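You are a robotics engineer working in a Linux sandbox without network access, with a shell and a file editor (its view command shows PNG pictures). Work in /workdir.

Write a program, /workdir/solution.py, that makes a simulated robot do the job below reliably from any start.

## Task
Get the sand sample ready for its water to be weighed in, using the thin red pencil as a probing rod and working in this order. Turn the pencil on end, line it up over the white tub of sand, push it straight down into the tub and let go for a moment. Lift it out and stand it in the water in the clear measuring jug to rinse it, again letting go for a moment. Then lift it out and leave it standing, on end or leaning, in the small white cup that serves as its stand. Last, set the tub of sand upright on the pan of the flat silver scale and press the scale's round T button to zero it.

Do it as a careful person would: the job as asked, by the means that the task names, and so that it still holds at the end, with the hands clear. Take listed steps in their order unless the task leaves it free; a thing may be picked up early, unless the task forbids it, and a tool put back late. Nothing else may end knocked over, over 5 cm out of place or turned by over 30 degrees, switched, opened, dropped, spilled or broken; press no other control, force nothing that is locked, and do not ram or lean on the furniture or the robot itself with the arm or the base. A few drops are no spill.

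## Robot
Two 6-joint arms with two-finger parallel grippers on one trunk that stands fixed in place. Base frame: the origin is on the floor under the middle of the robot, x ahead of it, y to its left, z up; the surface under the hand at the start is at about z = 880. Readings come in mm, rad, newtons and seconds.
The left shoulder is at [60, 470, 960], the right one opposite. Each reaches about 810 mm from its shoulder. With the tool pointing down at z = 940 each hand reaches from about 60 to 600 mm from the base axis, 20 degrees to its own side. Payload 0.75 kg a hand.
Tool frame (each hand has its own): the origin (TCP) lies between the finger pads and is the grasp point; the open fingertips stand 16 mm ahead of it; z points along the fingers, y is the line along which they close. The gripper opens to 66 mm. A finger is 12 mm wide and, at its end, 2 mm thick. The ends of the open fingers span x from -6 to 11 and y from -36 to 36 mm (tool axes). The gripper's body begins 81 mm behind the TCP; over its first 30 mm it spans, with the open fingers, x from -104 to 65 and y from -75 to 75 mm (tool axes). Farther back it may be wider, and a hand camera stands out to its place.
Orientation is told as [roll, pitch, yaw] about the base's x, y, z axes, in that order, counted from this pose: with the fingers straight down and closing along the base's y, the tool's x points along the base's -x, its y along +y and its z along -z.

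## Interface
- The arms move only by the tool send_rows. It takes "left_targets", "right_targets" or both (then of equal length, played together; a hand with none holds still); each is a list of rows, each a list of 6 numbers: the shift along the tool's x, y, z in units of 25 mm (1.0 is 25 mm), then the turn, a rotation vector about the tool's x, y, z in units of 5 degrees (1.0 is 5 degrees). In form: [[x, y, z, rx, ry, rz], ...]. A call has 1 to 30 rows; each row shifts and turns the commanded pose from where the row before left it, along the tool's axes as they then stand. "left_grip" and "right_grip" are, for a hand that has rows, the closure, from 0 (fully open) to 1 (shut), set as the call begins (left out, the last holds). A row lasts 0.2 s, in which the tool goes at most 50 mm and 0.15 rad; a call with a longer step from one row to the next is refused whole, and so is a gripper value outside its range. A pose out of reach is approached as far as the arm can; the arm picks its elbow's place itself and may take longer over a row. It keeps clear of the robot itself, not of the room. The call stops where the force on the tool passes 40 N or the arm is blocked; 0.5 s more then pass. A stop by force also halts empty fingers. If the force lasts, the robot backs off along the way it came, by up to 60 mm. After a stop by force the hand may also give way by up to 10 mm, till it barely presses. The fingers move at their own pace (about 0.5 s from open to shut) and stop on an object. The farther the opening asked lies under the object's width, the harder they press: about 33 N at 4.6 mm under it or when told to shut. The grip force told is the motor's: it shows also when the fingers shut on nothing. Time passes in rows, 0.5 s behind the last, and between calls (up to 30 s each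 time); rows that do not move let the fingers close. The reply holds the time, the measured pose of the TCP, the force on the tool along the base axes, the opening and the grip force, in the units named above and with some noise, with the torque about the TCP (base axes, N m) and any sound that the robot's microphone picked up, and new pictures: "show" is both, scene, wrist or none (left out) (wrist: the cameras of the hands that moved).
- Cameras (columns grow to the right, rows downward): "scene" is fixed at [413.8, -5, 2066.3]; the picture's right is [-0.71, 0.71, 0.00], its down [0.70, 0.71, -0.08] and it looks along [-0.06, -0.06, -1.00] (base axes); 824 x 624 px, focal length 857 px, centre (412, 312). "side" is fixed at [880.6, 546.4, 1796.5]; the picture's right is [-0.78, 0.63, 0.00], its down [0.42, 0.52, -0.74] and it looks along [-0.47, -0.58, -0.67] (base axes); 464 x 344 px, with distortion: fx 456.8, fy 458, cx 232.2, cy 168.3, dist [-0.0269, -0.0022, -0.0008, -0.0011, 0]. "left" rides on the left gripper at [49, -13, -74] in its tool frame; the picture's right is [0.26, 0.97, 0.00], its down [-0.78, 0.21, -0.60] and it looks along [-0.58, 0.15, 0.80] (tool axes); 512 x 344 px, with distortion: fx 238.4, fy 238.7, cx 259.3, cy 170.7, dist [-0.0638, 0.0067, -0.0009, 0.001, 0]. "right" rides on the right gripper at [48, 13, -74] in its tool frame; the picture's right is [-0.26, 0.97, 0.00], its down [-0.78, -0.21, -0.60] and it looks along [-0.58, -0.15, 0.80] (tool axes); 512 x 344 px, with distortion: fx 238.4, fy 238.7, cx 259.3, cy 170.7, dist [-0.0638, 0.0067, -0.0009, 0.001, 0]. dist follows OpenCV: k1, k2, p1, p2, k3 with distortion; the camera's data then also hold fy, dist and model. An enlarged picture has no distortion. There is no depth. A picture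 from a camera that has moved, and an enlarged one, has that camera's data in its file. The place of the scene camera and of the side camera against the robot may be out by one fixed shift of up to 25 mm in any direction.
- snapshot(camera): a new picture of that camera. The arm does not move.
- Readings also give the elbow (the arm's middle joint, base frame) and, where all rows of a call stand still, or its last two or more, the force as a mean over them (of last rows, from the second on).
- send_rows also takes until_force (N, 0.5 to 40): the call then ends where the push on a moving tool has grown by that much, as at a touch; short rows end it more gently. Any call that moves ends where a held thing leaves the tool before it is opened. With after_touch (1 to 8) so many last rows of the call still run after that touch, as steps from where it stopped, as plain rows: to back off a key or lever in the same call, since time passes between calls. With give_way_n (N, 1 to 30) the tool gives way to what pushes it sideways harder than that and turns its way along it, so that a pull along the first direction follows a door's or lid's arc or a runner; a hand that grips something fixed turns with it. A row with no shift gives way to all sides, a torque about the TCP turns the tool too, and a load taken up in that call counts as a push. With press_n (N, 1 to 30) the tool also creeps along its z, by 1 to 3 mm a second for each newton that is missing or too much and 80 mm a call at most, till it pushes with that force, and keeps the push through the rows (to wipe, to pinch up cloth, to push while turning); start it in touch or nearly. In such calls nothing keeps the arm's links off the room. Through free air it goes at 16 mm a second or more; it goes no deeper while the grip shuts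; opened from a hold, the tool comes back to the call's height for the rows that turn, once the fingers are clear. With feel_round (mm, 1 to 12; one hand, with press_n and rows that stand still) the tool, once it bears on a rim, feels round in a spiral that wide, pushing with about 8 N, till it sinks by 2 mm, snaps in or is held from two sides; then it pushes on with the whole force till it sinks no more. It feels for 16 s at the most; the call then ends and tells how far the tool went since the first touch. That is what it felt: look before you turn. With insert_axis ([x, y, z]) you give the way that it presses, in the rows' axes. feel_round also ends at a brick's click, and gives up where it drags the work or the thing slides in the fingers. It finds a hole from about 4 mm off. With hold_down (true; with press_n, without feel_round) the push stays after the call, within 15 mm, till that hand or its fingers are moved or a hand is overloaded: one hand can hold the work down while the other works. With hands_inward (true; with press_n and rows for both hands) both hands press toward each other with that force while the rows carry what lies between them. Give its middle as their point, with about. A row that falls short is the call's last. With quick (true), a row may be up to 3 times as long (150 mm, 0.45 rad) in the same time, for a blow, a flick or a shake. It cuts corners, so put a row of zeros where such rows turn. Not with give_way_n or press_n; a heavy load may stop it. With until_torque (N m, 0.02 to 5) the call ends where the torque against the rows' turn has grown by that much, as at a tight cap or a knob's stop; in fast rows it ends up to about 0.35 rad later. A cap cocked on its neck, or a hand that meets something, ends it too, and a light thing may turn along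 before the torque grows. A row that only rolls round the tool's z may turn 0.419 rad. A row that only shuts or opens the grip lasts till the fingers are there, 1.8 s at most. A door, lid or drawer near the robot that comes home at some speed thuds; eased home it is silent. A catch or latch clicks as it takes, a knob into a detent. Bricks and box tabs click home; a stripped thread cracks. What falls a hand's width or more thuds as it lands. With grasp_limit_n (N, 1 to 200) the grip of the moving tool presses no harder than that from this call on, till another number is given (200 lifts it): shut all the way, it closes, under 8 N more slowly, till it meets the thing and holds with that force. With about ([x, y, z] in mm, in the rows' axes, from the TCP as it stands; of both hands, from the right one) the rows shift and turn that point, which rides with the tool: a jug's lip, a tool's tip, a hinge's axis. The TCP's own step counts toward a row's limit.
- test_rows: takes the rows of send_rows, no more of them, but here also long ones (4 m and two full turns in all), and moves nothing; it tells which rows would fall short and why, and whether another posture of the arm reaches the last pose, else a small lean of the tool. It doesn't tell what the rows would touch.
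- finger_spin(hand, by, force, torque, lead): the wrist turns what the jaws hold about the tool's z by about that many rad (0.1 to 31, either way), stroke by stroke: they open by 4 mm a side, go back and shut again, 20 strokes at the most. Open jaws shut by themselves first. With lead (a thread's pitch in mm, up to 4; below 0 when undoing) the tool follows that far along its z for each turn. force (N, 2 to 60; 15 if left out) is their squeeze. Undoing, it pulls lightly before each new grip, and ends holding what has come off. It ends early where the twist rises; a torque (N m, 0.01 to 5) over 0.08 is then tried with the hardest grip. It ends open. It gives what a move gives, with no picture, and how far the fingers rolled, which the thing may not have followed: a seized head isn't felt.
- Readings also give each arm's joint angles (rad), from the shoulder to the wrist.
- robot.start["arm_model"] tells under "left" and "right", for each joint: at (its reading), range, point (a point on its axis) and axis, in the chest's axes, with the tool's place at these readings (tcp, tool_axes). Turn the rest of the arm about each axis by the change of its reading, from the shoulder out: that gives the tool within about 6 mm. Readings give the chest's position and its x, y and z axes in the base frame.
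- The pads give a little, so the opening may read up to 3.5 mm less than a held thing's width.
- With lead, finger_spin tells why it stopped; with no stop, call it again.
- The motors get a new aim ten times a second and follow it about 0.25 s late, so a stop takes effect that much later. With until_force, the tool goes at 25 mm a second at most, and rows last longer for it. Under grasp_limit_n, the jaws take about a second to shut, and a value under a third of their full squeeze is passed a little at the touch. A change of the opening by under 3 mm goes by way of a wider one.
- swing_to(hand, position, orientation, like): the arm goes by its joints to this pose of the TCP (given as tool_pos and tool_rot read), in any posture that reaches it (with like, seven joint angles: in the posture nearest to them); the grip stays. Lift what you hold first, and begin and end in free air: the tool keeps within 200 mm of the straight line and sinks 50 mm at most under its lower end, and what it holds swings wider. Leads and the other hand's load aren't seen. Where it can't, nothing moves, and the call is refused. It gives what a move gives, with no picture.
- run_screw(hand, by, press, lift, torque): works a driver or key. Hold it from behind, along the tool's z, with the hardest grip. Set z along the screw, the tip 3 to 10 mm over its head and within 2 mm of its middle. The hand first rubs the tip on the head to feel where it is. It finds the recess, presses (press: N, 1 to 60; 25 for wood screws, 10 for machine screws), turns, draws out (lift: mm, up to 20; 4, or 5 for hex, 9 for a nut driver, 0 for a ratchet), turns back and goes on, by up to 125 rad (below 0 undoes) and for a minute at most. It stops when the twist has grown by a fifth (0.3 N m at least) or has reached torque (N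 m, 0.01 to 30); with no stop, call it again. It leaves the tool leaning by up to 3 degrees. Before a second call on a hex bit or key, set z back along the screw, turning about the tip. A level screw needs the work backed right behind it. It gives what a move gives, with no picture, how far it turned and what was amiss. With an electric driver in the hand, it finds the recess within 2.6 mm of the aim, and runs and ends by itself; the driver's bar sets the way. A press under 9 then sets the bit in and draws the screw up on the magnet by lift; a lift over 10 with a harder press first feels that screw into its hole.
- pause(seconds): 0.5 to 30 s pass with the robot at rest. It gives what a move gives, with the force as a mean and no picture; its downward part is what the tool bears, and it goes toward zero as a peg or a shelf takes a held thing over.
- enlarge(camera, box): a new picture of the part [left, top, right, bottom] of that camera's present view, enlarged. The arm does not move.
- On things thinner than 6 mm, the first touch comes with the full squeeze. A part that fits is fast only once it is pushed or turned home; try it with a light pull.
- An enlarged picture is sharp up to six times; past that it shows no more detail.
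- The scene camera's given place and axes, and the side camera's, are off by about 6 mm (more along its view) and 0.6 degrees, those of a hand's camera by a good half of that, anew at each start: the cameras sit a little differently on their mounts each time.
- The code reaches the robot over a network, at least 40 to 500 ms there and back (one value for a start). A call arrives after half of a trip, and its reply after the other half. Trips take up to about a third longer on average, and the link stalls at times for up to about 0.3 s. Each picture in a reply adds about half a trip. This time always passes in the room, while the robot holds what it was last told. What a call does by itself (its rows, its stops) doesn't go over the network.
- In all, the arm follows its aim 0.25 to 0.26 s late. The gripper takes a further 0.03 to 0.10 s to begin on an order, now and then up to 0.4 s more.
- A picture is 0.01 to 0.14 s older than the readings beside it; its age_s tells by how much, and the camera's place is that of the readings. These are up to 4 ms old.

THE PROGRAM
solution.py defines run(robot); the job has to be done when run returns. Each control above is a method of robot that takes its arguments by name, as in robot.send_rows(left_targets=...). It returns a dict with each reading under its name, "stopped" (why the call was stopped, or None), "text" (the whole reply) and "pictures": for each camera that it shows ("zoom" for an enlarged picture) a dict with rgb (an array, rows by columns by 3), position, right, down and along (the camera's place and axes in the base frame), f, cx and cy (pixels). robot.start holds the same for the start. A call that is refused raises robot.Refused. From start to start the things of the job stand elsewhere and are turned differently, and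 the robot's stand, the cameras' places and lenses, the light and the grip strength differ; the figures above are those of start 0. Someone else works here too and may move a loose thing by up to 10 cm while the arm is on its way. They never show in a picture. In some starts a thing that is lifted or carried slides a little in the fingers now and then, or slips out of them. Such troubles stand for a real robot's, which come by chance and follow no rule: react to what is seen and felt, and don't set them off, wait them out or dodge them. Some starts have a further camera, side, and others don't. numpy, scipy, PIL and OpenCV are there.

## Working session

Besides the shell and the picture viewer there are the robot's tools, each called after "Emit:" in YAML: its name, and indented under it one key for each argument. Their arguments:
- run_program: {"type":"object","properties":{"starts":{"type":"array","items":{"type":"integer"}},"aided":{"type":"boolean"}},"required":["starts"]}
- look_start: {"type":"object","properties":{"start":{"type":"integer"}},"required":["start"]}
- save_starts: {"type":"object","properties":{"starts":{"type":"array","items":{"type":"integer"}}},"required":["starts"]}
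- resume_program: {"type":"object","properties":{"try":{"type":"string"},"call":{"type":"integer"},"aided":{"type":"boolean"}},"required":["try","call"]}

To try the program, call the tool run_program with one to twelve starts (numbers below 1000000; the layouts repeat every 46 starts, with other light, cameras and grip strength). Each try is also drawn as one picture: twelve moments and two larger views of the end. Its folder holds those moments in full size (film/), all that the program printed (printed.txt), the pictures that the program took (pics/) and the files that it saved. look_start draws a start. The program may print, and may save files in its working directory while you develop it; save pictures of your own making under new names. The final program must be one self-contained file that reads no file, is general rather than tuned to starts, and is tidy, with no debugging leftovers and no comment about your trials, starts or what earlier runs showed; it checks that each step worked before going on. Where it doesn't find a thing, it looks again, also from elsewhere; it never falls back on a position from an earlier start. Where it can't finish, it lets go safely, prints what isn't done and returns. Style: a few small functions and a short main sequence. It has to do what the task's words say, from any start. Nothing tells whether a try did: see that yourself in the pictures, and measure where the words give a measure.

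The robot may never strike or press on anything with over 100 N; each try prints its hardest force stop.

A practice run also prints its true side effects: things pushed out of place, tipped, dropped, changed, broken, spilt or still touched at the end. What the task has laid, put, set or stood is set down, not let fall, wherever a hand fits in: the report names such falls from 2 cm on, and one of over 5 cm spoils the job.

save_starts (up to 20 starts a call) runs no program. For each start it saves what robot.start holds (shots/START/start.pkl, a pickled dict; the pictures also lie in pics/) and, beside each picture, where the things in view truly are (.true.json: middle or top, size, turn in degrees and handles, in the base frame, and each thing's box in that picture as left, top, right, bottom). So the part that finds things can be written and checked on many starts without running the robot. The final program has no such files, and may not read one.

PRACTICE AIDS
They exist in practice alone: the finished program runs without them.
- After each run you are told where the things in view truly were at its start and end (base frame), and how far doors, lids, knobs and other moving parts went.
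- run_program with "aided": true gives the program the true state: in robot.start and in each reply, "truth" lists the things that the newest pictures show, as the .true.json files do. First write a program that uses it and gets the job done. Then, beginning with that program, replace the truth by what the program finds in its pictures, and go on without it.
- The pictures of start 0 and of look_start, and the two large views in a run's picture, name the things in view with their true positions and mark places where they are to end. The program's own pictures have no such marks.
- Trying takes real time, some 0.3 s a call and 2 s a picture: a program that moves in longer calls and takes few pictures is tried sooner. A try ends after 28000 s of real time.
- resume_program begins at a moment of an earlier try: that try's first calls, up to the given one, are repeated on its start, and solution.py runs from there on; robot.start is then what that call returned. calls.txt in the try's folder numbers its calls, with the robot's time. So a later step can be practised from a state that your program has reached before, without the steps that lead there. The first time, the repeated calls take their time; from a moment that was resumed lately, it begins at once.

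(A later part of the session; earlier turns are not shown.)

Emit:
run_program:
  starts: [13,14,15,16,17,18,19,20,21,22]
  aided: true

```text
start 13: the program ran to its end; ended at 345 s after 192 calls; force stops 0; side effects: none; picture: runs/025_start13/film.png
truly, at the start (base frame, mm): pencil middle [300.0, 233.0, 884.0], turned 35.0 degrees; sand tub middle [410.0, -47.0, 923.0], turned -89.0 degrees; measuring jug middle [543.0, 234.0, 952.0], turned -14.0 degrees; dosing cup middle [587.0, 96.0, 923.0], turned 118.0 degrees; kitchen scale pan top [628.0, -96.0, 898.0], turned -90.0 degrees; kitchen scale tare button middle [523.0, -161.0, 899.0], slid to -0.0 (shut 0.0, open 2.0); mixer switch middle [566.0, 460.0, 1157.0], turned to -60.0 degrees (shut -60.0, open 60.0); belt start button middle [554.0, -556.0, 943.0], slid to -0.0 (shut 0.0, open 4.0); gauging trowel middle [330.0, -755.0, 908.0], turned -90.0 degrees; belt stop button middle [554.0, -622.0, 943.0], slid to -0.0 (shut 0.0, open 4.0); marker pen middle [330.0, -196.0, 889.0], turned -90.0 degrees; mixer paddle middle [640.0, 460.0, 977.0], turned to -0.0 degrees (shut 0.0, open 360.0); belt direction switch middle [617.0, -556.0, 944.0], turned to -35.0 degrees (shut -35.0, open 35.0); mixing bowl middle [640.0, 460.0, 965.0], turned -90.0 degrees; belt speed switch middle [617.0, -622.0, 944.0], turned to -35.0 degrees (shut -35.0, open 35.0); mixer head middle [725.0, 460.0, 1180.0], slid to 0.0 (shut 0.0, open 170.0)
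truly, at the end (base frame, mm): pencil middle [565.0, 92.0, 959.0], turned 9.0 degrees; sand tub middle [629.0, -101.0, 941.0], turned -86.0 degrees; measuring jug middle [544.0, 236.0, 952.0], turned -13.0 degrees; dosing cup middle [587.0, 96.0, 923.0], turned 117.0 degrees; kitchen scale pan top [628.0, -96.0, 898.0], turned -90.0 degrees; kitchen scale tare button middle [523.0, -161.0, 899.0], slid to -0.0 (shut 0.0, open 2.0); mixer switch middle [566.0, 460.0, 1157.0], turned to -60.0 degrees (shut -60.0, open 60.0); gauging trowel middle [330.0, -755.0, 908.0], turned -90.0 degrees; belt start button middle [554.0, -556.0, 943.0], slid to -0.0 (shut 0.0, open 4.0); marker pen middle [330.0, -196.0, 889.0], turned -90.0 degrees; belt stop button middle [554.0, -622.0, 943.0], slid to -0.0 (shut 0.0, open 4.0); mixer paddle middle [640.0, 460.0, 977.0], turned to -0.0 degrees (shut 0.0, open 360.0); belt direction switch middle [617.0, -556.0, 944.0], turned to -35.0 degrees (shut -35.0, open 35.0); mixing bowl middle [640.0, 460.0, 965.0], turned -90.0 degrees; belt speed switch middle [617.0, -622.0, 944.0], turned to -35.0 degrees (shut -35.0, open 35.0); mixer head middle [725.0, 460.0, 1180.0], slid to 0.0 (shut 0.0, open 170.0)
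truly, parts that move: kitchen scale tare button slides from 0 (shut) to 2 (open) mm: -0 at the start, -0 to 2 on the way, -0 at the end; mixer switch turns from -60 (shut) to 60 (open) degrees: -60 at the start, -60 to -60 on the way, -60 at the end; belt start button slides from 0 (shut) to 4 (open) mm: -0 at the start, -0 to -0 on the way, -0 at the end; belt stop button slides from 0 (shut) to 4 (open) mm: -0 at the start, -0 to -0 on the way, -0 at the end; mixer paddle turns from 0 (shut) to 360 (open) degrees: -0 at the start, -0 to -0 on the way, -0 at the end; belt direction switch turns from -35 (shut) to 35 (open) degrees: -35 at the start, -35 to -35 on the way, -35 at the end; belt speed switch turns from -35 (shut) to 35 (open) degrees: -35 at the start, -35 to -35 on the way, -35 at the end; mixer head slides from 0 (shut) to 170 (open) mm: 0 at the start, 0 to 0 on the way, 0 at the end
Done: finding the things
Done: probing the sand
Done: rinsing the pencil
Done: standing the pencil in its cup
Done: setting the tub on the scale
Done: zeroing the scale

start 14: the program ran to its end; ended at 506 s after 237 calls; force stops 0; side effects: none; picture: runs/025_start14/film.png
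truly, at the start (base frame, mm): pencil middle [309.0, 19.0, 884.0], turned -70.0 degrees; sand tub middle [341.0, -152.0, 923.0], turned -164.0 degrees; measuring jug middle [621.0, 176.0, 952.0], turned 7.0 degrees; dosing cup middle [607.0, -26.0, 923.0], turned -102.0 degrees; kitchen scale pan top [628.0, -216.0, 898.0], turned -90.0 degrees; kitchen scale tare button middle [523.0, -281.0, 899.0], slid to -0.0 (shut 0.0, open 2.0); mixer switch middle [566.0, 410.0, 1157.0], turned to -60.0 degrees (shut -60.0, open 60.0); marker pen middle [330.0, -316.0, 889.0], turned -90.0 degrees; belt start button middle [554.0, -606.0, 943.0], slid to -0.0 (shut 0.0, open 4.0); gauging trowel middle [330.0, -805.0, 908.0], turned -90.0 degrees; mixer paddle middle [640.0, 410.0, 977.0], turned to -0.0 degrees (shut 0.0, open 360.0); mixing bowl middle [640.0, 410.0, 965.0], turned -90.0 degrees; belt direction switch middle [617.0, -606.0, 944.0], turned to -35.0 degrees (shut -35.0, open 35.0); mixer head middle [725.0, 410.0, 1180.0], slid to 0.0 (shut 0.0, open 170.0); belt speed switch middle [617.0, -672.0, 944.0], turned to -35.0 degrees (shut -35.0, open 35.0)
truly, at the end (base frame, mm): pencil middle [587.0, -18.0, 959.0], turned -24.0 degrees; sand tub middle [635.0, -218.0, 941.0], turned -173.0 degrees; measuring jug middle [621.0, 176.0, 952.0], turned 7.0 degrees; dosing cup middle [607.0, -27.0, 923.0], turned -101.0 degrees; kitchen scale pan top [628.0, -216.0, 898.0], turned -90.0 degrees; kitchen scale tare button middle [523.0, -281.0, 899.0], slid to -0.0 (shut 0.0, open 2.0); mixer switch middle [566.0, 410.0, 1157.0], turned to -60.0 degrees (shut -60.0, open 60.0); marker pen middle [330.0, -316.0, 889.0], turned -90.0 degrees; belt start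 button middle [554.0, -606.0, 943.0], slid to -0.0 (shut 0.0, open 4.0); gauging trowel middle [330.0, -805.0, 908.0], turned -90.0 degrees; belt stop button middle [554.0, -672.0, 943.0], slid to -0.0 (shut 0.0, open 4.0); mixer paddle middle [640.0, 410.0, 977.0], turned to -0.0 degrees (shut 0.0, open 360.0); mixing bowl middle [640.0, 410.0, 965.0], turned -90.0 degrees; belt direction switch middle [617.0, -606.0, 944.0], turned to -35.0 degrees (shut -35.0, open 35.0); mixer head middle [725.0, 410.0, 1180.0], slid to 0.0 (shut 0.0, open 170.0); belt speed switch middle [617.0, -672.0, 944.0], turned to -35.0 degrees (shut -35.0, open 35.0)
truly, parts that move: kitchen scale tare button slides from 0 (shut) to 2 (open) mm: -0 at the start, -0 to 2 on the way, -0 at the end; mixer switch turns from -60 (shut) to 60 (open) degrees: -60 at the start, -60 to -60 on the way, -60 at the end; belt start button slides from 0 (shut) to 4 (open) mm: -0 at the start, -0 to -0 on the way, -0 at the end; mixer paddle turns from 0 (shut) to 360 (open) degrees: -0 at the start, -0 to -0 on the way, -0 at the end; belt direction switch turns from -35 (shut) to 35 (open) degrees: -35 at the start, -35 to -35 on the way, -35 at the end; mixer head slides from 0 (shut) to 170 (open) mm: 0 at the start, 0 to 0 on the way, 0 at the end; belt speed switch turns from -35 (shut) to 35 (open) degrees: -35 at the start, -35 to -35 on the way, -35 at the end; top tool chest drawer slides from 0 (shut) to 375 (open) mm: 0 at the start, 0 to 0 on the way, 0 at the end
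Done: finding the things
While probing the sand: the pencil is no longer where it was
Done: probing the sand
Done: rinsing the pencil
Done: standing the pencil in its cup
While setting the tub on the scale: the right arm stopped: stopped in row 1 (right hand): the held thing left the tool; the commanded pose is now the measured one
Done: setting the tub on the scale
Done: zeroing the scale

start 15: the program ran to its end; ended at 382 s after 182 calls; force stops 0; side effects: none; picture: runs/025_start15/film.png
truly, at the start (base frame, mm): pencil middle [294.0, 217.0, 884.0], turned 72.0 degrees; sand tub middle [289.0, -8.0, 923.0], turned -29.0 degrees; measuring jug middle [526.0, 213.0, 952.0], turned -63.0 degrees; dosing cup middle [489.0, 22.0, 923.0], turned -104.0 degrees; kitchen scale pan top [572.0, -130.0, 898.0], turned -90.0 degrees; kitchen scale tare button middle [467.0, -195.0, 899.0], slid to -0.0 (shut 0.0, open 2.0); mixer switch middle [566.0, 460.0, 1157.0], turned to -60.0 degrees (shut -60.0, open 60.0); gauging trowel middle [330.0, -755.0, 908.0], turned -90.0 degrees; belt start button middle [554.0, -556.0, 943.0], slid to -0.0 (shut 0.0, open 4.0); marker pen middle [274.0, -230.0, 889.0], turned -90.0 degrees; belt stop button middle [554.0, -622.0, 943.0], slid to -0.0 (shut 0.0, open 4.0); mixer paddle middle [640.0, 460.0, 977.0], turned to -0.0 degrees (shut 0.0, open 360.0); belt direction switch middle [617.0, -556.0, 944.0], turned to -35.0 degrees (shut -35.0, open 35.0); mixing bowl middle [640.0, 460.0, 965.0], turned -90.0 degrees; belt speed switch middle [617.0, -622.0, 944.0], turned to -35.0 degrees (shut -35.0, open 35.0); mixer head middle [725.0, 460.0, 1180.0], slid to 0.0 (shut 0.0, open 170.0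)
truly, at the end (base frame, mm): pencil middle [471.0, 31.0, 959.0], turned -26.0 degrees; sand tub middle [579.0, -130.0, 941.0], turned -34.0 degrees; measuring jug middle [525.0, 213.0, 952.0], turned -63.0 degrees; dosing cup middle [491.0, 21.0, 923.0], turned -103.0 degrees; kitchen scale pan top [572.0, -130.0, 898.0], turned -90.0 degrees; kitchen scale tare button middle [467.0, -195.0, 899.0], slid to -0.0 (shut 0.0, open 2.0); mixer switch middle [566.0, 460.0, 1157.0], turned to -60.0 degrees (shut -60.0, open 60.0); gauging trowel middle [330.0, -755.0, 908.0], turned -90.0 degrees; marker pen middle [274.0, -230.0, 889.0], turned -90.0 degrees; belt start button middle [554.0, -556.0, 943.0], slid to -0.0 (shut 0.0, open 4.0); belt stop button middle [554.0, -622.0, 943.0], slid to -0.0 (shut 0.0, open 4.0); mixer paddle middle [640.0, 460.0, 977.0], turned to -0.0 degrees (shut 0.0, open 360.0); belt direction switch middle [617.0, -556.0, 944.0], turned to -35.0 degrees (shut -35.0, open 35.0); mixing bowl middle [640.0, 460.0, 965.0], turned -90.0 degrees; belt speed switch middle [617.0, -622.0, 944.0], turned to -35.0 degrees (shut -35.0, open 35.0); mixer head middle [725.0, 460.0, 1180.0], slid to 0.0 (shut 0.0, open 170.0)
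truly, parts that move: kitchen scale tare button slides from 0 (shut) to 2 (open) mm: -0 at the start, -0 to 2 on the way, -0 at the end; mixer switch turns from -60 (shut) to 60 (open) degrees: -60 at the start, -60 to -60 on the way, -60 at the end; belt start button slides from 0 (shut) to 4 (open) mm: -0 at the start, -0 to -0 on the way, -0 at the end; belt stop button slides from 0 (shut) to 4 (open) mm: -0 at the start, -0 to -0 on the way, -0 at the end; mixer paddle turns from 0 (shut) to 360 (open) degrees: -0 at the start, -0 to -0 on the way, -0 at the end; belt direction switch turns from -35 (shut) to 35 (open) degrees: -35 at the start, -35 to -35 on the way, -35 at the end; belt speed switch turns from -35 (shut) to 35 (open) degrees: -35 at the start, -35 to -35 on the way, -35 at the end; mixer head slides from 0 (shut) to 170 (open) mm: 0 at the start, 0 to 0 on the way, 0 at the end
Done: finding the things
Done: probing the sand
Done: rinsing the pencil
Done: standing the pencil in its cup
Done: setting the tub on the scale
Done: zeroing the scale

start 16: the program ran to its end; ended at 402 s after 198 calls; force stops 0; side effects: none; picture: runs/025_start16/film.png
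truly, at the start (base frame, mm): pencil middle [344.0, 105.0, 884.0], turned 41.0 degrees; sand tub middle [334.0, -44.0, 923.0], turned 89.0 degrees; measuring jug middle [523.0, 247.0, 952.0], turned 88.0 degrees; dosing cup middle [508.0, 41.0, 923.0], turned 104.0 degrees; kitchen scale pan top [549.0, -130.0, 898.0], turned -90.0 degrees; kitchen scale tare button middle [444.0, -195.0, 899.0], slid to -0.0 (shut 0.0, open 2.0); mixer switch middle [566.0, 460.0, 1157.0], turned to -60.0 degrees (shut -60.0, open 60.0); gauging trowel middle [330.0, -755.0, 908.0], turned -90.0 degrees; belt start button middle [554.0, -556.0, 943.0], slid to -0.0 (shut 0.0, open 4.0); marker pen middle [251.0, -230.0, 889.0], turned -90.0 degrees; belt stop button middle [554.0, -622.0, 943.0], slid to -0.0 (shut 0.0, open 4.0); mixer paddle middle [640.0, 460.0, 977.0], turned to -0.0 degrees (shut 0.0, open 360.0); belt direction switch middle [617.0, -556.0, 944.0], turned to -35.0 degrees (shut -35.0, open 35.0); mixing bowl middle [640.0, 460.0, 965.0], turned -90.0 degrees; belt speed switch middle [617.0, -622.0, 944.0], turned to -35.0 degrees (shut -35.0, open 35.0); mixer head middle [725.0, 460.0, 1180.0], slid to 0.0 (shut 0.0, open 170.0)
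truly, at the end (base frame, mm): pencil middle [484.0, 42.0, 959.0], turned -3.0 degrees; sand tub middle [559.0, -127.0, 941.0], turned 85.0 degrees; measuring jug middle [523.0, 242.0, 952.0], turned 83.0 degrees; dosing cup middle [506.0, 40.0, 923.0], turned 102.0 degrees; kitchen scale pan top [549.0, -130.0, 898.0], turned -90.0 degrees; kitchen scale tare button middle [444.0, -195.0, 899.0], slid to -0.0 (shut 0.0, open 2.0); gauging trowel middle [330.0, -755.0, 908.0], turned -90.0 degrees; belt start button middle [554.0, -556.0, 943.0], slid to -0.0 (shut 0.0, open 4.0); marker pen middle [251.0, -230.0, 889.0], turned -90.0 degrees; belt stop button middle [554.0, -622.0, 943.0], slid to -0.0 (shut 0.0, open 4.0); belt direction switch middle [617.0, -556.0, 944.0], turned to -35.0 degrees (shut -35.0, open 35.0); mixer paddle middle [640.0, 460.0, 977.0], turned to -0.0 degrees (shut 0.0, open 360.0); mixing bowl middle [640.0, 460.0, 965.0], turned -90.0 degrees; belt speed switch middle [617.0, -622.0, 944.0], turned to -35.0 degrees (shut -35.0, open 35.0); mixer head middle [725.0, 460.0, 1180.0], slid to 0.0 (shut 0.0, open 170.0)
truly, parts that move: kitchen scale tare button slides from 0 (shut) to 2 (open) mm: -0 at the start, -0 to 2 on the way, -0 at the end; mixer switch turns from -60 (shut) to 60 (open) degrees: -60 at the start, -60 to -60 on the way, -60 at the end; belt start button slides from 0 (shut) to 4 (open) mm: -0 at the start, -0 to -0 on the way, -0 at the end; belt stop button slides from 0 (shut) to 4 (open) mm: -0 at the start, -0 to -0 on the way, -0 at the end; mixer paddle turns from 0 (shut) to 360 (open) degrees: -0 at the start, -0 to -0 on the way, -0 at the end; belt direction switch turns from -35 (shut) to 35 (open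) degrees: -35 at the start, -35 to -35 on the way, -35 at the end; belt speed switch turns from -35 (shut) to 35 (open) degrees: -35 at the start, -35 to -35 on the way, -35 at the end; mixer head slides from 0 (shut) to 170 (open) mm: 0 at the start, 0 to 0 on the way, 0 at the end
Done: finding the things
Done: probing the sand
Done: rinsing the pencil
Done: standing the pencil in its cup
Done: setting the tub on the scale
Done: zeroing the scale

start 17: the program ran to its end; ended at 424 s after 189 calls; force stops 0; side effects: none; picture: runs/025_start17/film.png
truly, at the start (base frame, mm): pencil middle [313.0, 100.0, 884.0], turned 6.0 degrees; sand tub middle [311.0, -50.0, 923.0], turned 73.0 degrees; measuring jug middle [571.0, 261.0, 952.0], turned 168.0 degrees; dosing cup middle [526.0, 83.0, 923.0], turned -16.0 degrees; kitchen scale pan top [597.0, -130.0, 898.0], turned -90.0 degrees; kitchen scale tare button middle [492.0, -195.0, 899.0], slid to -0.0 (shut 0.0, open 2.0); mixer switch middle [566.0, 460.0, 1157.0], turned to -60.0 degrees (shut -60.0, open 60.0); belt start button middle [554.0, -556.0, 943.0], slid to -0.0 (shut 0.0, open 4.0); gauging trowel middle [330.0, -755.0, 908.0], turned -90.0 degrees; marker pen middle [299.0, -230.0, 889.0], turned -90.0 degrees; belt stop button middle [554.0, -622.0, 943.0], slid to -0.0 (shut 0.0, open 4.0); mixer paddle middle [640.0, 460.0, 977.0], turned to -0.0 degrees (shut 0.0, open 360.0); belt direction switch middle [617.0, -556.0, 944.0], turned to -35.0 degrees (shut -35.0, open 35.0); mixing bowl middle [640.0, 460.0, 965.0], turned -90.0 degrees; belt speed switch middle [617.0, -622.0, 944.0], turned to -35.0 degrees (shut -35.0, open 35.0); mixer head middle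 [725.0, 460.0, 1180.0], slid to 0.0 (shut 0.0, open 170.0)
truly, at the end (base frame, mm): pencil middle [507.0, 71.0, 959.0], turned 35.0 degrees; sand tub middle [610.0, -126.0, 941.0], turned 68.0 degrees; measuring jug middle [573.0, 265.0, 952.0], turned 170.0 degrees; dosing cup middle [526.0, 83.0, 923.0], turned -16.0 degrees; kitchen scale pan top [597.0, -130.0, 898.0], turned -90.0 degrees; kitchen scale tare button middle [492.0, -195.0, 899.0], slid to -0.0 (shut 0.0, open 2.0); mixer switch middle [566.0, 460.0, 1157.0], turned to -60.0 degrees (shut -60.0, open 60.0); gauging trowel middle [330.0, -755.0, 908.0], turned -90.0 degrees; belt start button middle [554.0, -556.0, 943.0], slid to -0.0 (shut 0.0, open 4.0); marker pen middle [299.0, -230.0, 889.0], turned -90.0 degrees; belt stop button middle [554.0, -622.0, 943.0], slid to -0.0 (shut 0.0, open 4.0); mixer paddle middle [640.0, 460.0, 977.0], turned to -0.0 degrees (shut 0.0, open 360.0); belt direction switch middle [617.0, -556.0, 944.0], turned to -35.0 degrees (shut -35.0, open 35.0); mixing bowl middle [640.0, 460.0, 965.0], turned -90.0 degrees; belt speed switch middle [617.0, -622.0, 944.0], turned to -35.0 degrees (shut -35.0, open 35.0); mixer head middle [725.0, 460.0, 1180.0], slid to -0.0 (shut 0.0, open 170.0)
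truly, parts that move: kitchen scale tare button slides from 0 (shut) to 2 (open) mm: -0 at the start, -0 to 2 on the way, -0 at the end; mixer switch turns from -60 (shut) to 60 (open) degrees: -60 at the start, -60 to -60 on the way, -60 at the end; belt start button slides from 0 (shut) to 4 (open) mm: -0 at the start, -0 to -0 on the way, -0 at the end; belt stop button slides from 0 (shut) to 4 (open) mm: -0 at the start, -0 to -0 on the way, -0 at the end; mixer paddle turns from 0 (shut) to 360 (open) degrees: -0 at the start, -0 to -0 on the way, -0 at the end; belt direction switch turns from -35 (shut) to 35 (open) degrees: -35 at the start, -35 to -35 on the way, -35 at the end; belt speed switch turns from -35 (shut) to 35 (open) degrees: -35 at the start, -35 to -35 on the way, -35 at the end; mixer head slides from 0 (shut) to 170 (open) mm: 0 at the start, 0 to 0 on the way, -0 at the end
Done: finding the things
Done: probing the sand
Done: rinsing the pencil
Done: standing the pencil in its cup
Done: setting the tub on the scale
Done: zeroing the scale

start 18: the program ran to its end; ended at 407 s after 193 calls; force stops 0; side effects: none; picture: runs/025_start18/film.png
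truly, at the start (base frame, mm): pencil middle [287.0, 71.0, 884.0], turned -135.0 degrees; sand tub middle [322.0, -101.0, 923.0], turned -154.0 degrees; measuring jug middle [606.0, 235.0, 952.0], turned -160.0 degrees; dosing cup middle [490.0, 48.0, 923.0], turned -90.0 degrees; kitchen scale pan top [628.0, -162.0, 898.0], turned -90.0 degrees; kitchen scale tare button middle [523.0, -227.0, 899.0], slid to -0.0 (shut 0.0, open 2.0); mixer switch middle [566.0, 460.0, 1157.0], turned to -60.0 degrees (shut -60.0, open 60.0); marker pen middle [330.0, -262.0, 889.0], turned -90.0 degrees; belt start button middle [554.0, -556.0, 943.0], slid to -0.0 (shut 0.0, open 4.0); gauging trowel middle [330.0, -755.0, 908.0], turned -90.0 degrees; belt stop button middle [554.0, -622.0, 943.0], slid to -0.0 (shut 0.0, open 4.0); mixer paddle middle [640.0, 460.0, 977.0], turned to -0.0 degrees (shut 0.0, open 360.0); belt direction switch middle [617.0, -556.0, 944.0], turned to -35.0 degrees (shut -35.0, open 35.0); mixing bowl middle [640.0, 460.0, 965.0], turned -90.0 degrees; belt speed switch middle [617.0, -622.0, 944.0], turned to -35.0 degrees (shut -35.0, open 35.0); mixer head middle [725.0, 460.0, 1180.0], slid to 0.0 (shut 0.0, open 170.0)
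truly, at the end (base frame, mm): pencil middle [467.0, 51.0, 959.0], turned -8.0 degrees; sand tub middle [642.0, -158.0, 941.0], turned -160.0 degrees; measuring jug middle [606.0, 235.0, 952.0], turned -160.0 degrees; dosing cup middle [488.0, 48.0, 923.0], turned -90.0 degrees; kitchen scale pan top [628.0, -162.0, 898.0], turned -90.0 degrees; kitchen scale tare button middle [523.0, -227.0, 899.0], slid to -0.0 (shut 0.0, open 2.0); mixer switch middle [566.0, 460.0, 1157.0], turned to -60.0 degrees (shut -60.0, open 60.0); marker pen middle [330.0, -262.0, 889.0], turned -90.0 degrees; gauging trowel middle [330.0, -755.0, 908.0], turned -90.0 degrees; belt start button middle [554.0, -556.0, 943.0], slid to -0.0 (shut 0.0, open 4.0); belt stop button middle [554.0, -622.0, 943.0], slid to -0.0 (shut 0.0, open 4.0); belt direction switch middle [617.0, -556.0, 944.0], turned to -35.0 degrees (shut -35.0, open 35.0); mixer paddle middle [640.0, 460.0, 977.0], turned to -0.0 degrees (shut 0.0, open 360.0); mixing bowl middle [640.0, 460.0, 965.0], turned -90.0 degrees; belt speed switch middle [617.0, -622.0, 944.0], turned to -35.0 degrees (shut -35.0, open 35.0); mixer head middle [725.0, 460.0, 1180.0], slid to 0.0 (shut 0.0, open 170.0)
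truly, parts that move: kitchen scale tare button slides from 0 (shut) to 2 (open) mm: -0 at the start, -0 to 2 on the way, -0 at the end; mixer switch turns from -60 (shut) to 60 (open) degrees: -60 at the start, -60 to -60 on the way, -60 at the end; belt start button slides from 0 (shut) to 4 (open) mm: -0 at the start, -0 to -0 on the way, -0 at the end; belt stop button slides from 0 (shut) to 4 (open) mm: -0 at the start, -0 to -0 on the way, -0 at the end; mixer paddle turns from 0 (shut) to 360 (open) degrees: -0 at the start, -0 to -0 on the way, -0 at the end; belt direction switch turns from -35 (shut) to 35 (open) degrees: -35 at the start, -35 to -35 on the way, -35 at the end; belt speed switch turns from -35 (shut) to 35 (open) degrees: -35 at the start, -35 to -35 on the way, -35 at the end; mixer head slides from 0 (shut) to 170 (open) mm: 0 at the start, 0 to 0 on the way, 0 at the end
Done: finding the things
Done: probing the sand
Done: rinsing the pencil
Done: standing the pencil in its cup
Done: setting the tub on the scale
Done: zeroing the scale

start 19: the program ran to its end; ended at 420 s after 196 calls; force stops 0; side effects: none; picture: runs/025_start19/film.png
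truly, at the start (base frame, mm): pencil middle [318.0, 208.0, 884.0], turned -12.0 degrees; sand tub middle [393.0, 18.0, 923.0], turned -52.0 degrees; measuring jug middle [651.0, 318.0, 952.0], turned -180.0 degrees; dosing cup middle [501.0, 186.0, 923.0], turned -58.0 degrees; kitchen scale pan top [674.0, -80.0, 898.0], turned -90.0 degrees; kitchen scale tare button middle [569.0, -145.0, 899.0], slid to -0.0 (shut 0.0, open 2.0); mixer switch middle [566.0, 510.0, 1157.0], turned to -60.0 degrees (shut -60.0, open 60.0); gauging trowel middle [330.0, -705.0, 908.0], turned -90.0 degrees; belt start button middle [554.0, -506.0, 943.0], slid to -0.0 (shut 0.0, open 4.0); belt stop button middle [554.0, -572.0, 943.0], slid to -0.0 (shut 0.0, open 4.0); belt direction switch middle [617.0, -506.0, 944.0], turned to -35.0 degrees (shut -35.0, open 35.0); mixer paddle middle [640.0, 510.0, 977.0], turned to -0.0 degrees (shut 0.0, open 360.0); belt speed switch middle [617.0, -572.0, 944.0], turned to -35.0 degrees (shut -35.0, open 35.0); mixing bowl middle [640.0, 510.0, 965.0], turned -90.0 degrees; marker pen middle [376.0, -180.0, 889.0], turned -90.0 degrees; mixer head middle [725.0, 510.0, 1180.0], slid to 0.0 (shut 0.0, open 170.0)
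truly, at the end (base frame, mm): pencil middle [480.0, 184.0, 959.0], turned 11.0 degrees; sand tub middle [661.0, -94.0, 941.0], turned -45.0 degrees; measuring jug middle [651.0, 317.0, 952.0], turned 179.0 degrees; dosing cup middle [502.0, 186.0, 923.0], turned -58.0 degrees; kitchen scale pan top [674.0, -80.0, 898.0], turned -90.0 degrees; kitchen scale tare button middle [569.0, -145.0, 899.0], slid to -0.0 (shut 0.0, open 2.0); mixer switch middle [566.0, 510.0, 1157.0], turned to -60.0 degrees (shut -60.0, open 60.0); gauging trowel middle [330.0, -705.0, 908.0], turned -90.0 degrees; belt start button middle [554.0, -506.0, 943.0], slid to -0.0 (shut 0.0, open 4.0); belt stop button middle [554.0, -572.0, 943.0], slid to -0.0 (shut 0.0, open 4.0); belt direction switch middle [617.0, -506.0, 944.0], turned to -35.0 degrees (shut -35.0, open 35.0); marker pen middle [376.0, -180.0, 889.0], turned -90.0 degrees; mixer paddle middle [640.0, 510.0, 977.0], turned to -0.0 degrees (shut 0.0, open 360.0); belt speed switch middle [617.0, -572.0, 944.0], turned to -35.0 degrees (shut -35.0, open 35.0); mixing bowl middle [640.0, 510.0, 965.0], turned -90.0 degrees; mixer head middle [725.0, 510.0, 1180.0], slid to 0.0 (shut 0.0, open 170.0)
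truly, parts that move: kitchen scale tare button slides from 0 (shut) to 2 (open) mm: -0 at the start, -0 to 2 on the way, -0 at the end; mixer switch turns from -60 (shut) to 60 (open) degrees: -60 at the start, -60 to -60 on the way, -60 at the end; belt start button slides from 0 (shut) to 4 (open) mm: -0 at the start, -0 to -0 on the way, -0 at the end; belt stop button slides from 0 (shut) to 4 (open) mm: -0 at the start, -0 to -0 on the way, -0 at the end; belt direction switch turns from -35 (shut) to 35 (open) degrees: -35 at the start, -35 to -35 on the way, -35 at the end; mixer paddle turns from 0 (shut) to 360 (open) degrees: -0 at the start, -0 to -0 on the way, -0 at the end; belt speed switch turns from -35 (shut) to 35 (open) degrees: -35 at the start, -35 to -35 on the way, -35 at the end; mixer head slides from 0 (shut) to 170 (open) mm: 0 at the start, 0 to 0 on the way, 0 at the end
Done: finding the things
Done: probing the sand
Done: rinsing the pencil
Done: standing the pencil in its cup
Done: setting the tub on the scale
Done: zeroing the scale

start 20: the program ran to its end; ended at 379 s after 185 calls; force stops 0; side effects: none; picture: runs/025_start20/film.png
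truly, at the start (base frame, mm): pencil middle [331.0, 108.0, 884.0], turned 71.0 degrees; sand tub middle [351.0, -98.0, 923.0], turned 145.0 degrees; measuring jug middle [543.0, 203.0, 952.0], turned -143.0 degrees; dosing cup middle [452.0, 30.0, 923.0], turned -90.0 degrees; kitchen scale pan top [590.0, -180.0, 898.0], turned -90.0 degrees; kitchen scale tare button middle [485.0, -245.0, 899.0], slid to -0.0 (shut 0.0, open 2.0); mixer switch middle [616.0, 410.0, 1157.0], turned to -60.0 degrees (shut -60.0, open 60.0); marker pen middle [292.0, -280.0, 889.0], turned -90.0 degrees; gauging trowel middle [380.0, -805.0, 908.0], turned -90.0 degrees; belt start button middle [604.0, -606.0, 943.0], slid to -0.0 (shut 0.0, open 4.0); belt stop button middle [604.0, -672.0, 943.0], slid to -0.0 (shut 0.0, open 4.0); mixer paddle middle [690.0, 410.0, 977.0], turned to -0.0 degrees (shut 0.0, open 360.0); belt direction switch middle [667.0, -606.0, 944.0], turned to -35.0 degrees (shut -35.0, open 35.0); mixing bowl middle [690.0, 410.0, 965.0], turned -90.0 degrees
truly, at the end (base frame, mm): pencil middle [452.0, 49.0, 959.0], turned -77.0 degrees; sand tub middle [596.0, -173.0, 941.0], turned 141.0 degrees; measuring jug middle [544.0, 204.0, 952.0], turned -142.0 degrees; dosing cup middle [456.0, 27.0, 923.0], turned -85.0 degrees; kitchen scale pan top [590.0, -180.0, 898.0], turned -90.0 degrees; kitchen scale tare button middle [485.0, -245.0, 899.0], slid to -0.0 (shut 0.0, open 2.0); marker pen middle [292.0, -280.0, 889.0], turned -90.0 degrees; mixer switch middle [616.0, 410.0, 1157.0], turned to -60.0 degrees (shut -60.0, open 60.0); gauging trowel middle [380.0, -805.0, 908.0], turned -90.0 degrees; belt start button middle [604.0, -606.0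, 943.0], slid to -0.0 (shut 0.0, open 4.0); belt stop button middle [604.0, -672.0, 943.0], slid to -0.0 (shut 0.0, open 4.0)
truly, parts that move: kitchen scale tare button slides from 0 (shut) to 2 (open) mm: -0 at the start, -0 to 2 on the way, -0 at the end; mixer switch turns from -60 (shut) to 60 (open) degrees: -60 at the start, -60 to -60 on the way, -60 at the end; belt start button slides from 0 (shut) to 4 (open) mm: -0 at the start, -0 to -0 on the way, -0 at the end; belt stop button slides from 0 (shut) to 4 (open) mm: -0 at the start, -0 to -0 on the way, -0 at the end; mixer paddle turns from 0 (shut) to 360 (open) degrees: -0 at the start, -0 to -0 on the way, -0 at the end; belt direction switch turns from -35 (shut) to 35 (open) degrees: -35 at the start, -35 to -35 on the way, -35 at the end; mixer head slides from 0 (shut) to 170 (open) mm: 0 at the start, 0 to 0 on the way, 0 at the end; top tool chest drawer slides from 0 (shut) to 375 (open) mm: 0 at the start, 0 to 0 on the way, 0 at the end
Done: finding the things
Done: probing the sand
Done: rinsing the pencil
Done: standing the pencil in its cup
Done: setting the tub on the scale
Done: zeroing the scale

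start 21: the program ran to its end; ended at 368 s after 197 calls; force stops 0; side effects: none; picture: runs/025_start21/film.png
truly, at the start (base frame, mm): pencil middle [424.0, 182.0, 884.0], turned 160.0 degrees; sand tub middle [364.0, -118.0, 923.0], turned 26.0 degrees; measuring jug middle [657.0, 137.0, 952.0], turned -106.0 degrees; dosing cup middle [575.0, -17.0, 923.0], turned 158.0 degrees; kitchen scale pan top [628.0, -192.0, 898.0], turned -90.0 degrees; kitchen scale tare button middle [523.0, -257.0, 899.0], slid to -0.0 (shut 0.0, open 2.0); mixer switch middle [566.0, 360.0, 1157.0], turned to -60.0 degrees (shut -60.0, open 60.0); marker pen middle [330.0, -292.0, 889.0], turned -90.0 degrees; mixer paddle middle [640.0, 360.0, 977.0], turned to -0.0 degrees (shut 0.0, open 360.0); mixing bowl middle [640.0, 360.0, 965.0], turned -90.0 degrees; mixer head middle [725.0, 360.0, 1180.0], slid to 0.0 (shut 0.0, open 170.0); kitchen scale middle [610.0, -192.0, 889.0], turned -90.0 degrees
truly, at the end (base frame, mm): pencil middle [552.0, -19.0, 959.0], turned -3.0 degrees; sand tub middle [639.0, -194.0, 941.0], turned 31.0 degrees; measuring jug middle [657.0, 137.0, 952.0], turned -106.0 degrees; dosing cup middle [574.0, -18.0, 923.0], turned 158.0 degrees; kitchen scale pan top [628.0, -192.0, 898.0], turned -90.0 degrees; kitchen scale tare button middle [523.0, -257.0, 899.0], slid to -0.0 (shut 0.0, open 2.0); mixer switch middle [566.0, 360.0, 1157.0], turned to -60.0 degrees (shut -60.0, open 60.0); marker pen middle [330.0, -292.0, 889.0], turned -90.0 degrees; belt start button middle [554.0, -656.0, 943.0], slid to -0.0 (shut 0.0, open 4.0); gauging trowel middle [330.0, -855.0, 908.0], turned -90.0 degrees; mixer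 paddle middle [640.0, 360.0, 977.0], turned to -0.0 degrees (shut 0.0, open 360.0); belt stop button middle [554.0, -722.0, 943.0], slid to -0.0 (shut 0.0, open 4.0); mixing bowl middle [640.0, 360.0, 965.0], turned -90.0 degrees; belt direction switch middle [617.0, -656.0, 944.0], turned to -35.0 degrees (shut -35.0, open 35.0)
truly, parts that move: kitchen scale tare button slides from 0 (shut) to 2 (open) mm: -0 at the start, -0 to 2 on the way, -0 at the end; mixer switch turns from -60 (shut) to 60 (open) degrees: -60 at the start, -60 to -60 on the way, -60 at the end; mixer paddle turns from 0 (shut) to 360 (open) degrees: -0 at the start, -0 to -0 on the way, -0 at the end; mixer head slides from 0 (shut) to 170 (open) mm: 0 at the start, 0 to 0 on the way, 0 at the end; belt direction switch turns from -35 (shut) to 35 (open) degrees: -35 at the start, -35 to -35 on the way, -35 at the end; top tool chest drawer slides from 0 (shut) to 375 (open) mm: 0 at the start, 0 to 0 on the way, 0 at the end; second tool chest drawer slides from 0 (shut) to 375 (open) mm: 0 at the start, 0 to 0 on the way, 0 at the end; belt start button slides from 0 (shut) to 4 (open) mm: -0 at the start, -0 to -0 on the way, -0 at the end
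Done: finding the things
Done: probing the sand
Done: rinsing the pencil
Done: standing the pencil in its cup
Done: setting the tub on the scale
Done: zeroing the scale

start 22: the program ran to its end; ended at 289 s after 162 calls; force stops 0; side effects: none; picture: runs/025_start22/film.png
truly, at the start (base frame, mm): pencil middle [366.0, 250.0, 884.0], turned 97.0 degrees; sand tub middle [456.0, -62.0, 923.0], turned 164.0 degrees; measuring jug middle [695.0, 179.0, 952.0], turned -179.0 degrees; dosing cup middle [637.0, 52.0, 923.0], turned 103.0 degrees; kitchen scale pan top [678.0, -138.0, 898.0], turned -90.0 degrees; kitchen scale tare button middle [573.0, -203.0, 899.0], slid to -0.0 (shut 0.0, open 2.0); mixer switch middle [616.0, 410.0, 1157.0], turned to -60.0 degrees (shut -60.0, open 60.0); marker pen middle [380.0, -238.0, 889.0], turned -90.0 degrees; gauging trowel middle [380.0, -805.0, 908.0], turned -90.0 degrees; belt start button middle [604.0, -606.0, 943.0], slid to -0.0 (shut 0.0, open 4.0); belt stop button middle [604.0, -672.0, 943.0], slid to -0.0 (shut 0.0, open 4.0); mixer paddle middle [690.0, 410.0, 977.0], turned to -0.0 degrees (shut 0.0, open 360.0); belt direction switch middle [667.0, -606.0, 944.0], turned to -35.0 degrees (shut -35.0, open 35.0); mixing bowl middle [690.0, 410.0, 965.0], turned -90.0 degrees
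truly, at the end (base frame, mm): pencil middle [708.0, 168.0, 955.0], turned 144.0 degrees; sand tub middle [456.0, -62.0, 923.0], turned 164.0 degrees; measuring jug middle [694.0, 177.0, 952.0], turned 178.0 degrees; dosing cup middle [637.0, 52.0, 923.0], turned 103.0 degrees; kitchen scale pan top [678.0, -138.0, 898.0], turned -90.0 degrees; kitchen scale tare button middle [573.0, -203.0, 899.0], slid to -0.0 (shut 0.0, open 2.0); mixer switch middle [616.0, 410.0, 1157.0], turned to -60.0 degrees (shut -60.0, open 60.0); marker pen middle [380.0, -238.0, 889.0], turned -90.0 degrees; gauging trowel middle [380.0, -805.0, 908.0], turned -90.0 degrees; belt start button middle [604.0, -606.0, 943.0], slid to -0.0 (shut 0.0, open 4.0); belt stop button middle [604.0, -672.0, 943.0], slid to -0.0 (shut 0.0, open 4.0)
truly, parts that move: kitchen scale tare button slides from 0 (shut) to 2 (open) mm: -0 at the start, -0 to -0 on the way, -0 at the end; mixer switch turns from -60 (shut) to 60 (open) degrees: -60 at the start, -60 to -60 on the way, -60 at the end; belt start button slides from 0 (shut) to 4 (open) mm: -0 at the start, -0 to -0 on the way, -0 at the end; belt stop button slides from 0 (shut) to 4 (open) mm: -0 at the start, -0 to -0 on the way, -0 at the end; mixer paddle turns from 0 (shut) to 360 (open) degrees: -0 at the start, -0 to -0 on the way, -0 at the end; belt direction switch turns from -35 (shut) to 35 (open) degrees: -35 at the start, -35 to -35 on the way, -35 at the end; mixer head slides from 0 (shut) to 170 (open) mm: 0 at the start, 0 to 0 on the way, 0 at the end; top tool chest drawer slides from 0 (shut) to 375 (open) mm: 0 at the start, 0 to 0 on the way, 0 at the end
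Done: finding the things
Done: probing the sand
Done: rinsing the pencil
While standing the pencil in its cup: there is no clear way to take the pencil to the jug
While standing the pencil in its cup: there is no clear way to take the pencil to the jug
While standing the pencil in its cup: there is no clear way to take the pencil to the jug
While standing the pencil in its cup: there is no clear way to take the pencil to the jug
While standing the pencil in its cup: there is no clear way to take the pencil to the jug
While standing the pencil in its cup: there is no clear way to take the pencil to the jug
While standing the pencil in its cup: there is no clear way to take the pencil to the jug
While standing the pencil in its cup: there is no clear way to take the pencil to the jug
Not done: standing the pencil in its cup, setting the tub on the scale, zeroing the scale
```

```bash
cd /workdir && python3 dev/sum.py 025 | uniq | head -40 | cut -c1-330; sed -n '/PICK for jug/,/Done: rinsing/p' runs/025_start22/out.txt | cut -c1-190 | tail -24;  sed -n '/Done: standing/,/STOP/p' runs/025_start14/out.txt | cut -c1-170 | tail -8
```

```text
025_start13 yaw+0 | tub L a78 u s141 t12 w7.0 e1,-1 lo884 rest31@119 e1 | jug L a45 u s159 t73 w6.9 e1,-1 lo884 rest6@93 e2 | cup L a45 u s159 t40 w6.5 e0,-0 lo884 rest29@-171 e1 | TUB right tilt 45 side 0 <159:sand tub 3> w8.3 lo896 <170:sand tub 4> w0.0 z0.99 learnmax2 nomatch0 [192 345s] end cpu 44
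025_start14 yaw+1 | tub L a78 u s141 t12 <30:pencil moved 71> 
   !![31] ## While probing the sand: the pencil is no longer where it was
   | tub L a78 u s141 t12 w6.7 e3,0 lo884 rest31@140 e1 | jug L a45 u s159 t78 w6.7 e4,-2 lo885 rest9@111 e3 | cup L a45 u s159 t47 w6.1 e1,-3 lo884 rest29@156 e1 | TUB right tilt 35 side 0 w5.4 
   !![182] STOP stopped in row 1 (right hand): the held thing left the tool; the commanded pose is now the measured one
   
   !![182] ## While setting the tub on the scale: the right arm stopped: stopped in row 1 (right hand): the held thing left the too
   | TUB right tilt 35 side 0 w5.2 lo897 w0.1 z0.99 learnmax6 nomatch0 [237 505s] end cpu 65
025_start15 yaw-1 | tub L a78 u s141 t11 w6.8 e1,-0 lo884 rest33@79 e2 | jug L a45 u s159 t79 w6.7 e2,-1 lo884 rest33@-137 e2 | cup L a60 u s144 t25 w6.3 e2,0 lo883 <128:dosing cup 3> rest27@154 e2 | TUB right tilt 35 side -60 <154:sand tub 5> w5.0 lo898 w0.0 z0.98 learnmax3 nomatch0 [182 382s] end cpu 46
025_start16 yaw+0 | tub L a90 u s140 t0 w5.9 e1,-0 lo884 rest33@119 e1 | jug L a45 u s159 t71 w6.5 <97:measuring jug 5> e2,-2 lo888 rest9@-166 e8 | cup L a45 u s159 t58 w6.6 e1,1 lo884 rest28@177 e1 | TUB right tilt 35 side 0 <166:sand tub 3> w6.6 lo897 w0.0 z0.99 learnmax3 nomatch1 [198 402s] end cpu 48
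025_start17 yaw+1 | tub L a78 u s141 t11 w6.4 e1,-2 lo885 rest34@101 e1 | jug L a45 u s159 t79 w6.6 <87:measuring jug 3> e2,-1 lo884 <89:pencil moved 54> rest36@-21 e5 | cup L a60 d s119 t24 w6.3 e1,-0 lo885 rest29@-145 e1 | TUB right tilt 35 side 0 <157:sand tub 5> w4.4 lo895 <167:sand tub 5> w0.0 z0.99 learnmax4 nomatch0 [189 
025_start18 yaw+1 | tub L a78 u s141 t11 w6.8 e2,-1 lo884 rest35@148 e0 | jug L a45 u s159 t81 w6.7 e2,-1 lo884 rest6@-159 e2 | cup L a45 u s159 t55 w6.9 e1,-2 lo884 rest28@172 e2 | TUB right tilt 35 side 0 <164:sand tub 5> w6.1 lo896 <174:sand tub 5> w0.0 z0.99 learnmax3 nomatch0 [193 406s] end cpu 48
025_start19 yaw+1 | tub L a78 u s141 t12 w6.8 e3,-2 lo884 rest33@105 e1 | jug L a45 u s159 t44 w6.9 e1,-1 lo883 rest6@-149 e2 | cup L a45 u s159 t57 w6.2 e1,-1 lo883 rest27@-169 e1 | TUB right tilt 55 side 0 <163:sand tub 6> w13.3 lo896 <174:sand tub 4> w0.1 z1.00 learnmax2 nomatch0 [196 420s] end cpu 45
025_start20 yaw-1 | tub R a78 u s141 t11 w6.7 e2,-1 lo884 rest33@93 e0 | jug L a45 u s159 t79 w6.9 e1,-1 lo884 rest6@114 e1 | cup L a29 u s160 t42 w6.7 <126:dosing cup 3> <127:dosing cup 3> e0,1 lo884 <129:dosing cup 4> rest28@103 e1 | TUB right tilt 35 side 0 <154:sand tub 8> w3.7 lo897 <165:sand tub 4> w0.0 z0.99 learnmax4 nom
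025_start21 yaw+0 | tub L a102 d s139 t11 w5.8 e1,4 lo884 rest36@160 e3 | jug L a45 u s159 t84 w6.9 e2,-0 lo885 rest9@-172 e1 | cup L a45 u s159 t56 w6.7 e2,-0 lo883 rest27@177 e1 | TUB right tilt 35 side 0 w7.1 lo897 <175:sand tub 4> w0.1 z0.98 learnmax4 nomatch2 [197 368s] end cpu 47
025_start22 yaw+0 | tub L a78 u s141 t12 w6.5 e1,-1 lo884 rest31@98 e2 | jug L a45 u s159 t78 w6.1 e1,-1 lo884 rest32@-36 e2 
   !![102] ## While standing the pencil in its cup: there is no clear way to take the pencil to the jug
   
   !![110] ## While standing the pencil in its cup: there is no clear way to take the pencil to the jug
   
   !![118] ## While standing the pencil in its cup: there is no clear way to take the pencil to the jug
   
   !![126] ## While standing the pencil in its cup: there is no clear way to take the pencil to the jug
   
   !![134] ## While standing the pencil in its cup: there is no clear way to take the pencil to the jug
   
   !![142] ## While standing the pencil in its cup: there is no clear way to take the pencil to the jug
   
   !![150] ## While standing the pencil in its cup: there is no clear way to take the pencil to the jug
   
   !![158] ## While standing the pencil in its cup: there is no clear way to take the pencil to the jug
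   
   !![162] ## Not done: standing the pencil in its cup, setting the tub on the scale, zeroing the scale
   learnmax1 nomatch0 [162 289s] end cpu 41
[74 164s] STAND jug tilt 53 q [ -20.  -50.   56.  -33.   37. -125.] az 176
[75 168s]   settle [-1.6 -1.1 -0.6] w 6.1
[75 168s]   watch right [ 33. -64.  61.  25.  45. -31.] side-on 0.81
[77 173s]   learn right [-0.7 -0.4 -0.4] 0.4deg  
[78 175s]   learn left [ 0.2 -0.3 -0.2] 0.1deg  
[79 175s]   fit_pencil 0.56 [0.7, 0.25, 0.83] c[ 673.9  187.9 1121.3] lean 25 az 162 | err [ 1.4  1.  -1.7] true lean 22 az 162 lo 1043
[79 175s]   hold [-1.9 -0.6 16.5] al 44 ytilt 0.1 w 6.1
[79 175s]   check jug ['[707.6 179.5] 0.29', '[707.7 179.5] 0.29'] shift [-0.2  0.3  0. ] err [-0.4 -0.4  0. ] yaw -179
[79 175s] STAND jug tilt 49 q [ -23.  -47.   49.  -23.   40. -134.] az -164
[80 179s]   settle [-1.5 -2.3 -0.7] w 6.1
[81 180s]   learn right [-0.1  0.2  0.2] 0.0deg  
[82 180s]   check jug ['[708.  179.2] 0.33', '[708.  179.2] 0.33'] shift [ 0.4 -0.3  0. ] err [-0.  -0.6  0. ] yaw -179
[84 186s]   learn left [ 0.  -0.5  0.5] 0.1deg  
[88 190s]   settle [-0.7 -0.3  0.2] w 6.1
[90 193s]   ease at [ 644.2  173.6 1047.3] short [1.9 2.8 1.6] F [24.8, -8.9, 4.2] c[667.4 170.9 967.9] lean 12 az -163 | err [ 1.1 -0.2 -1.1] true lean 9 az -158 lo 884
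[92 194s]    pencil moved [669.0, 171.0, 972.0] -> [700.0, 148.0, 964.0] [array([ 644.4,  175. , 1049.5]), array([ 513.4,  -98.3, 1131.7])]
[92 196s]   grip left 30 -> 30.3 tcp [ 644.6  175.4 1049.5]
[93 196s]    pencil moved [700.0, 148.0, 964.0] -> [708.0, 168.0, 955.0] [array([ 644.6,  175.4, 1049.5]), array([ 513.4,  -98.3, 1131.7])]
[94 199s]   grip left 66 -> 65.8 tcp [ 619.1  199.9 1103.8]
[94 199s]   watch right [ 54. -56.  58. -29.  34.  36.] side-on 0.91
[96 204s]   learn right [-0.8  0.1  1.1] 0.2deg  
[102 215s] survey scale[ 673.7 -136.4    0. ] tub[451.3 -60.2   0. ] cup[634.1  54.    0. ] jug[708.1 175.4   0. ] jugyaw 177 178.0 sunk 5.5
[102 215s]   fit_pencil 0.62 [0.56, 0.8] c[705.7 170.4 954.4] lean 36 az -37 | err [-0.5  1.8 -0.6] true lean 32 az -36 lo 882
[102 215s] ## Done: rinsing the pencil
[172 372s]   check tub ['[ 321.6 -142.5] 0.51', '[ 321.6 -142.5] 0.51'] shift [ 0.5 -2.   0. ] err [-0.2 -0.9  0. ] yaw 0
[175 381s]   settle [ 0.1 -0.6 -0.9] w 48.1
[176 382s]   learn right [ 0.1 -0.1  0.2] 0.0deg  
[177 382s]   check tub ['[ 319.4 -142. ] 0.51', '[ 319.4 -142. ] 0.51'] shift [-2.2  0.5  0. ] err [-2.4 -0.4  0. ] yaw 0
[179 388s]   grip right 0 -> 5.4 tcp [ 305.2 -193.4  951.8]
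[179 388s]   hold [-14.2 -51.4 951.8] al 35 ytilt -6.5 w 5.4
[181 390s]   settle [ 0.5 -0.6  2.2] w 0.1
[182 391s]    STOP stopped in row 1 (right hand): the held thing left the tool; the commanded pose is now the measured one
```

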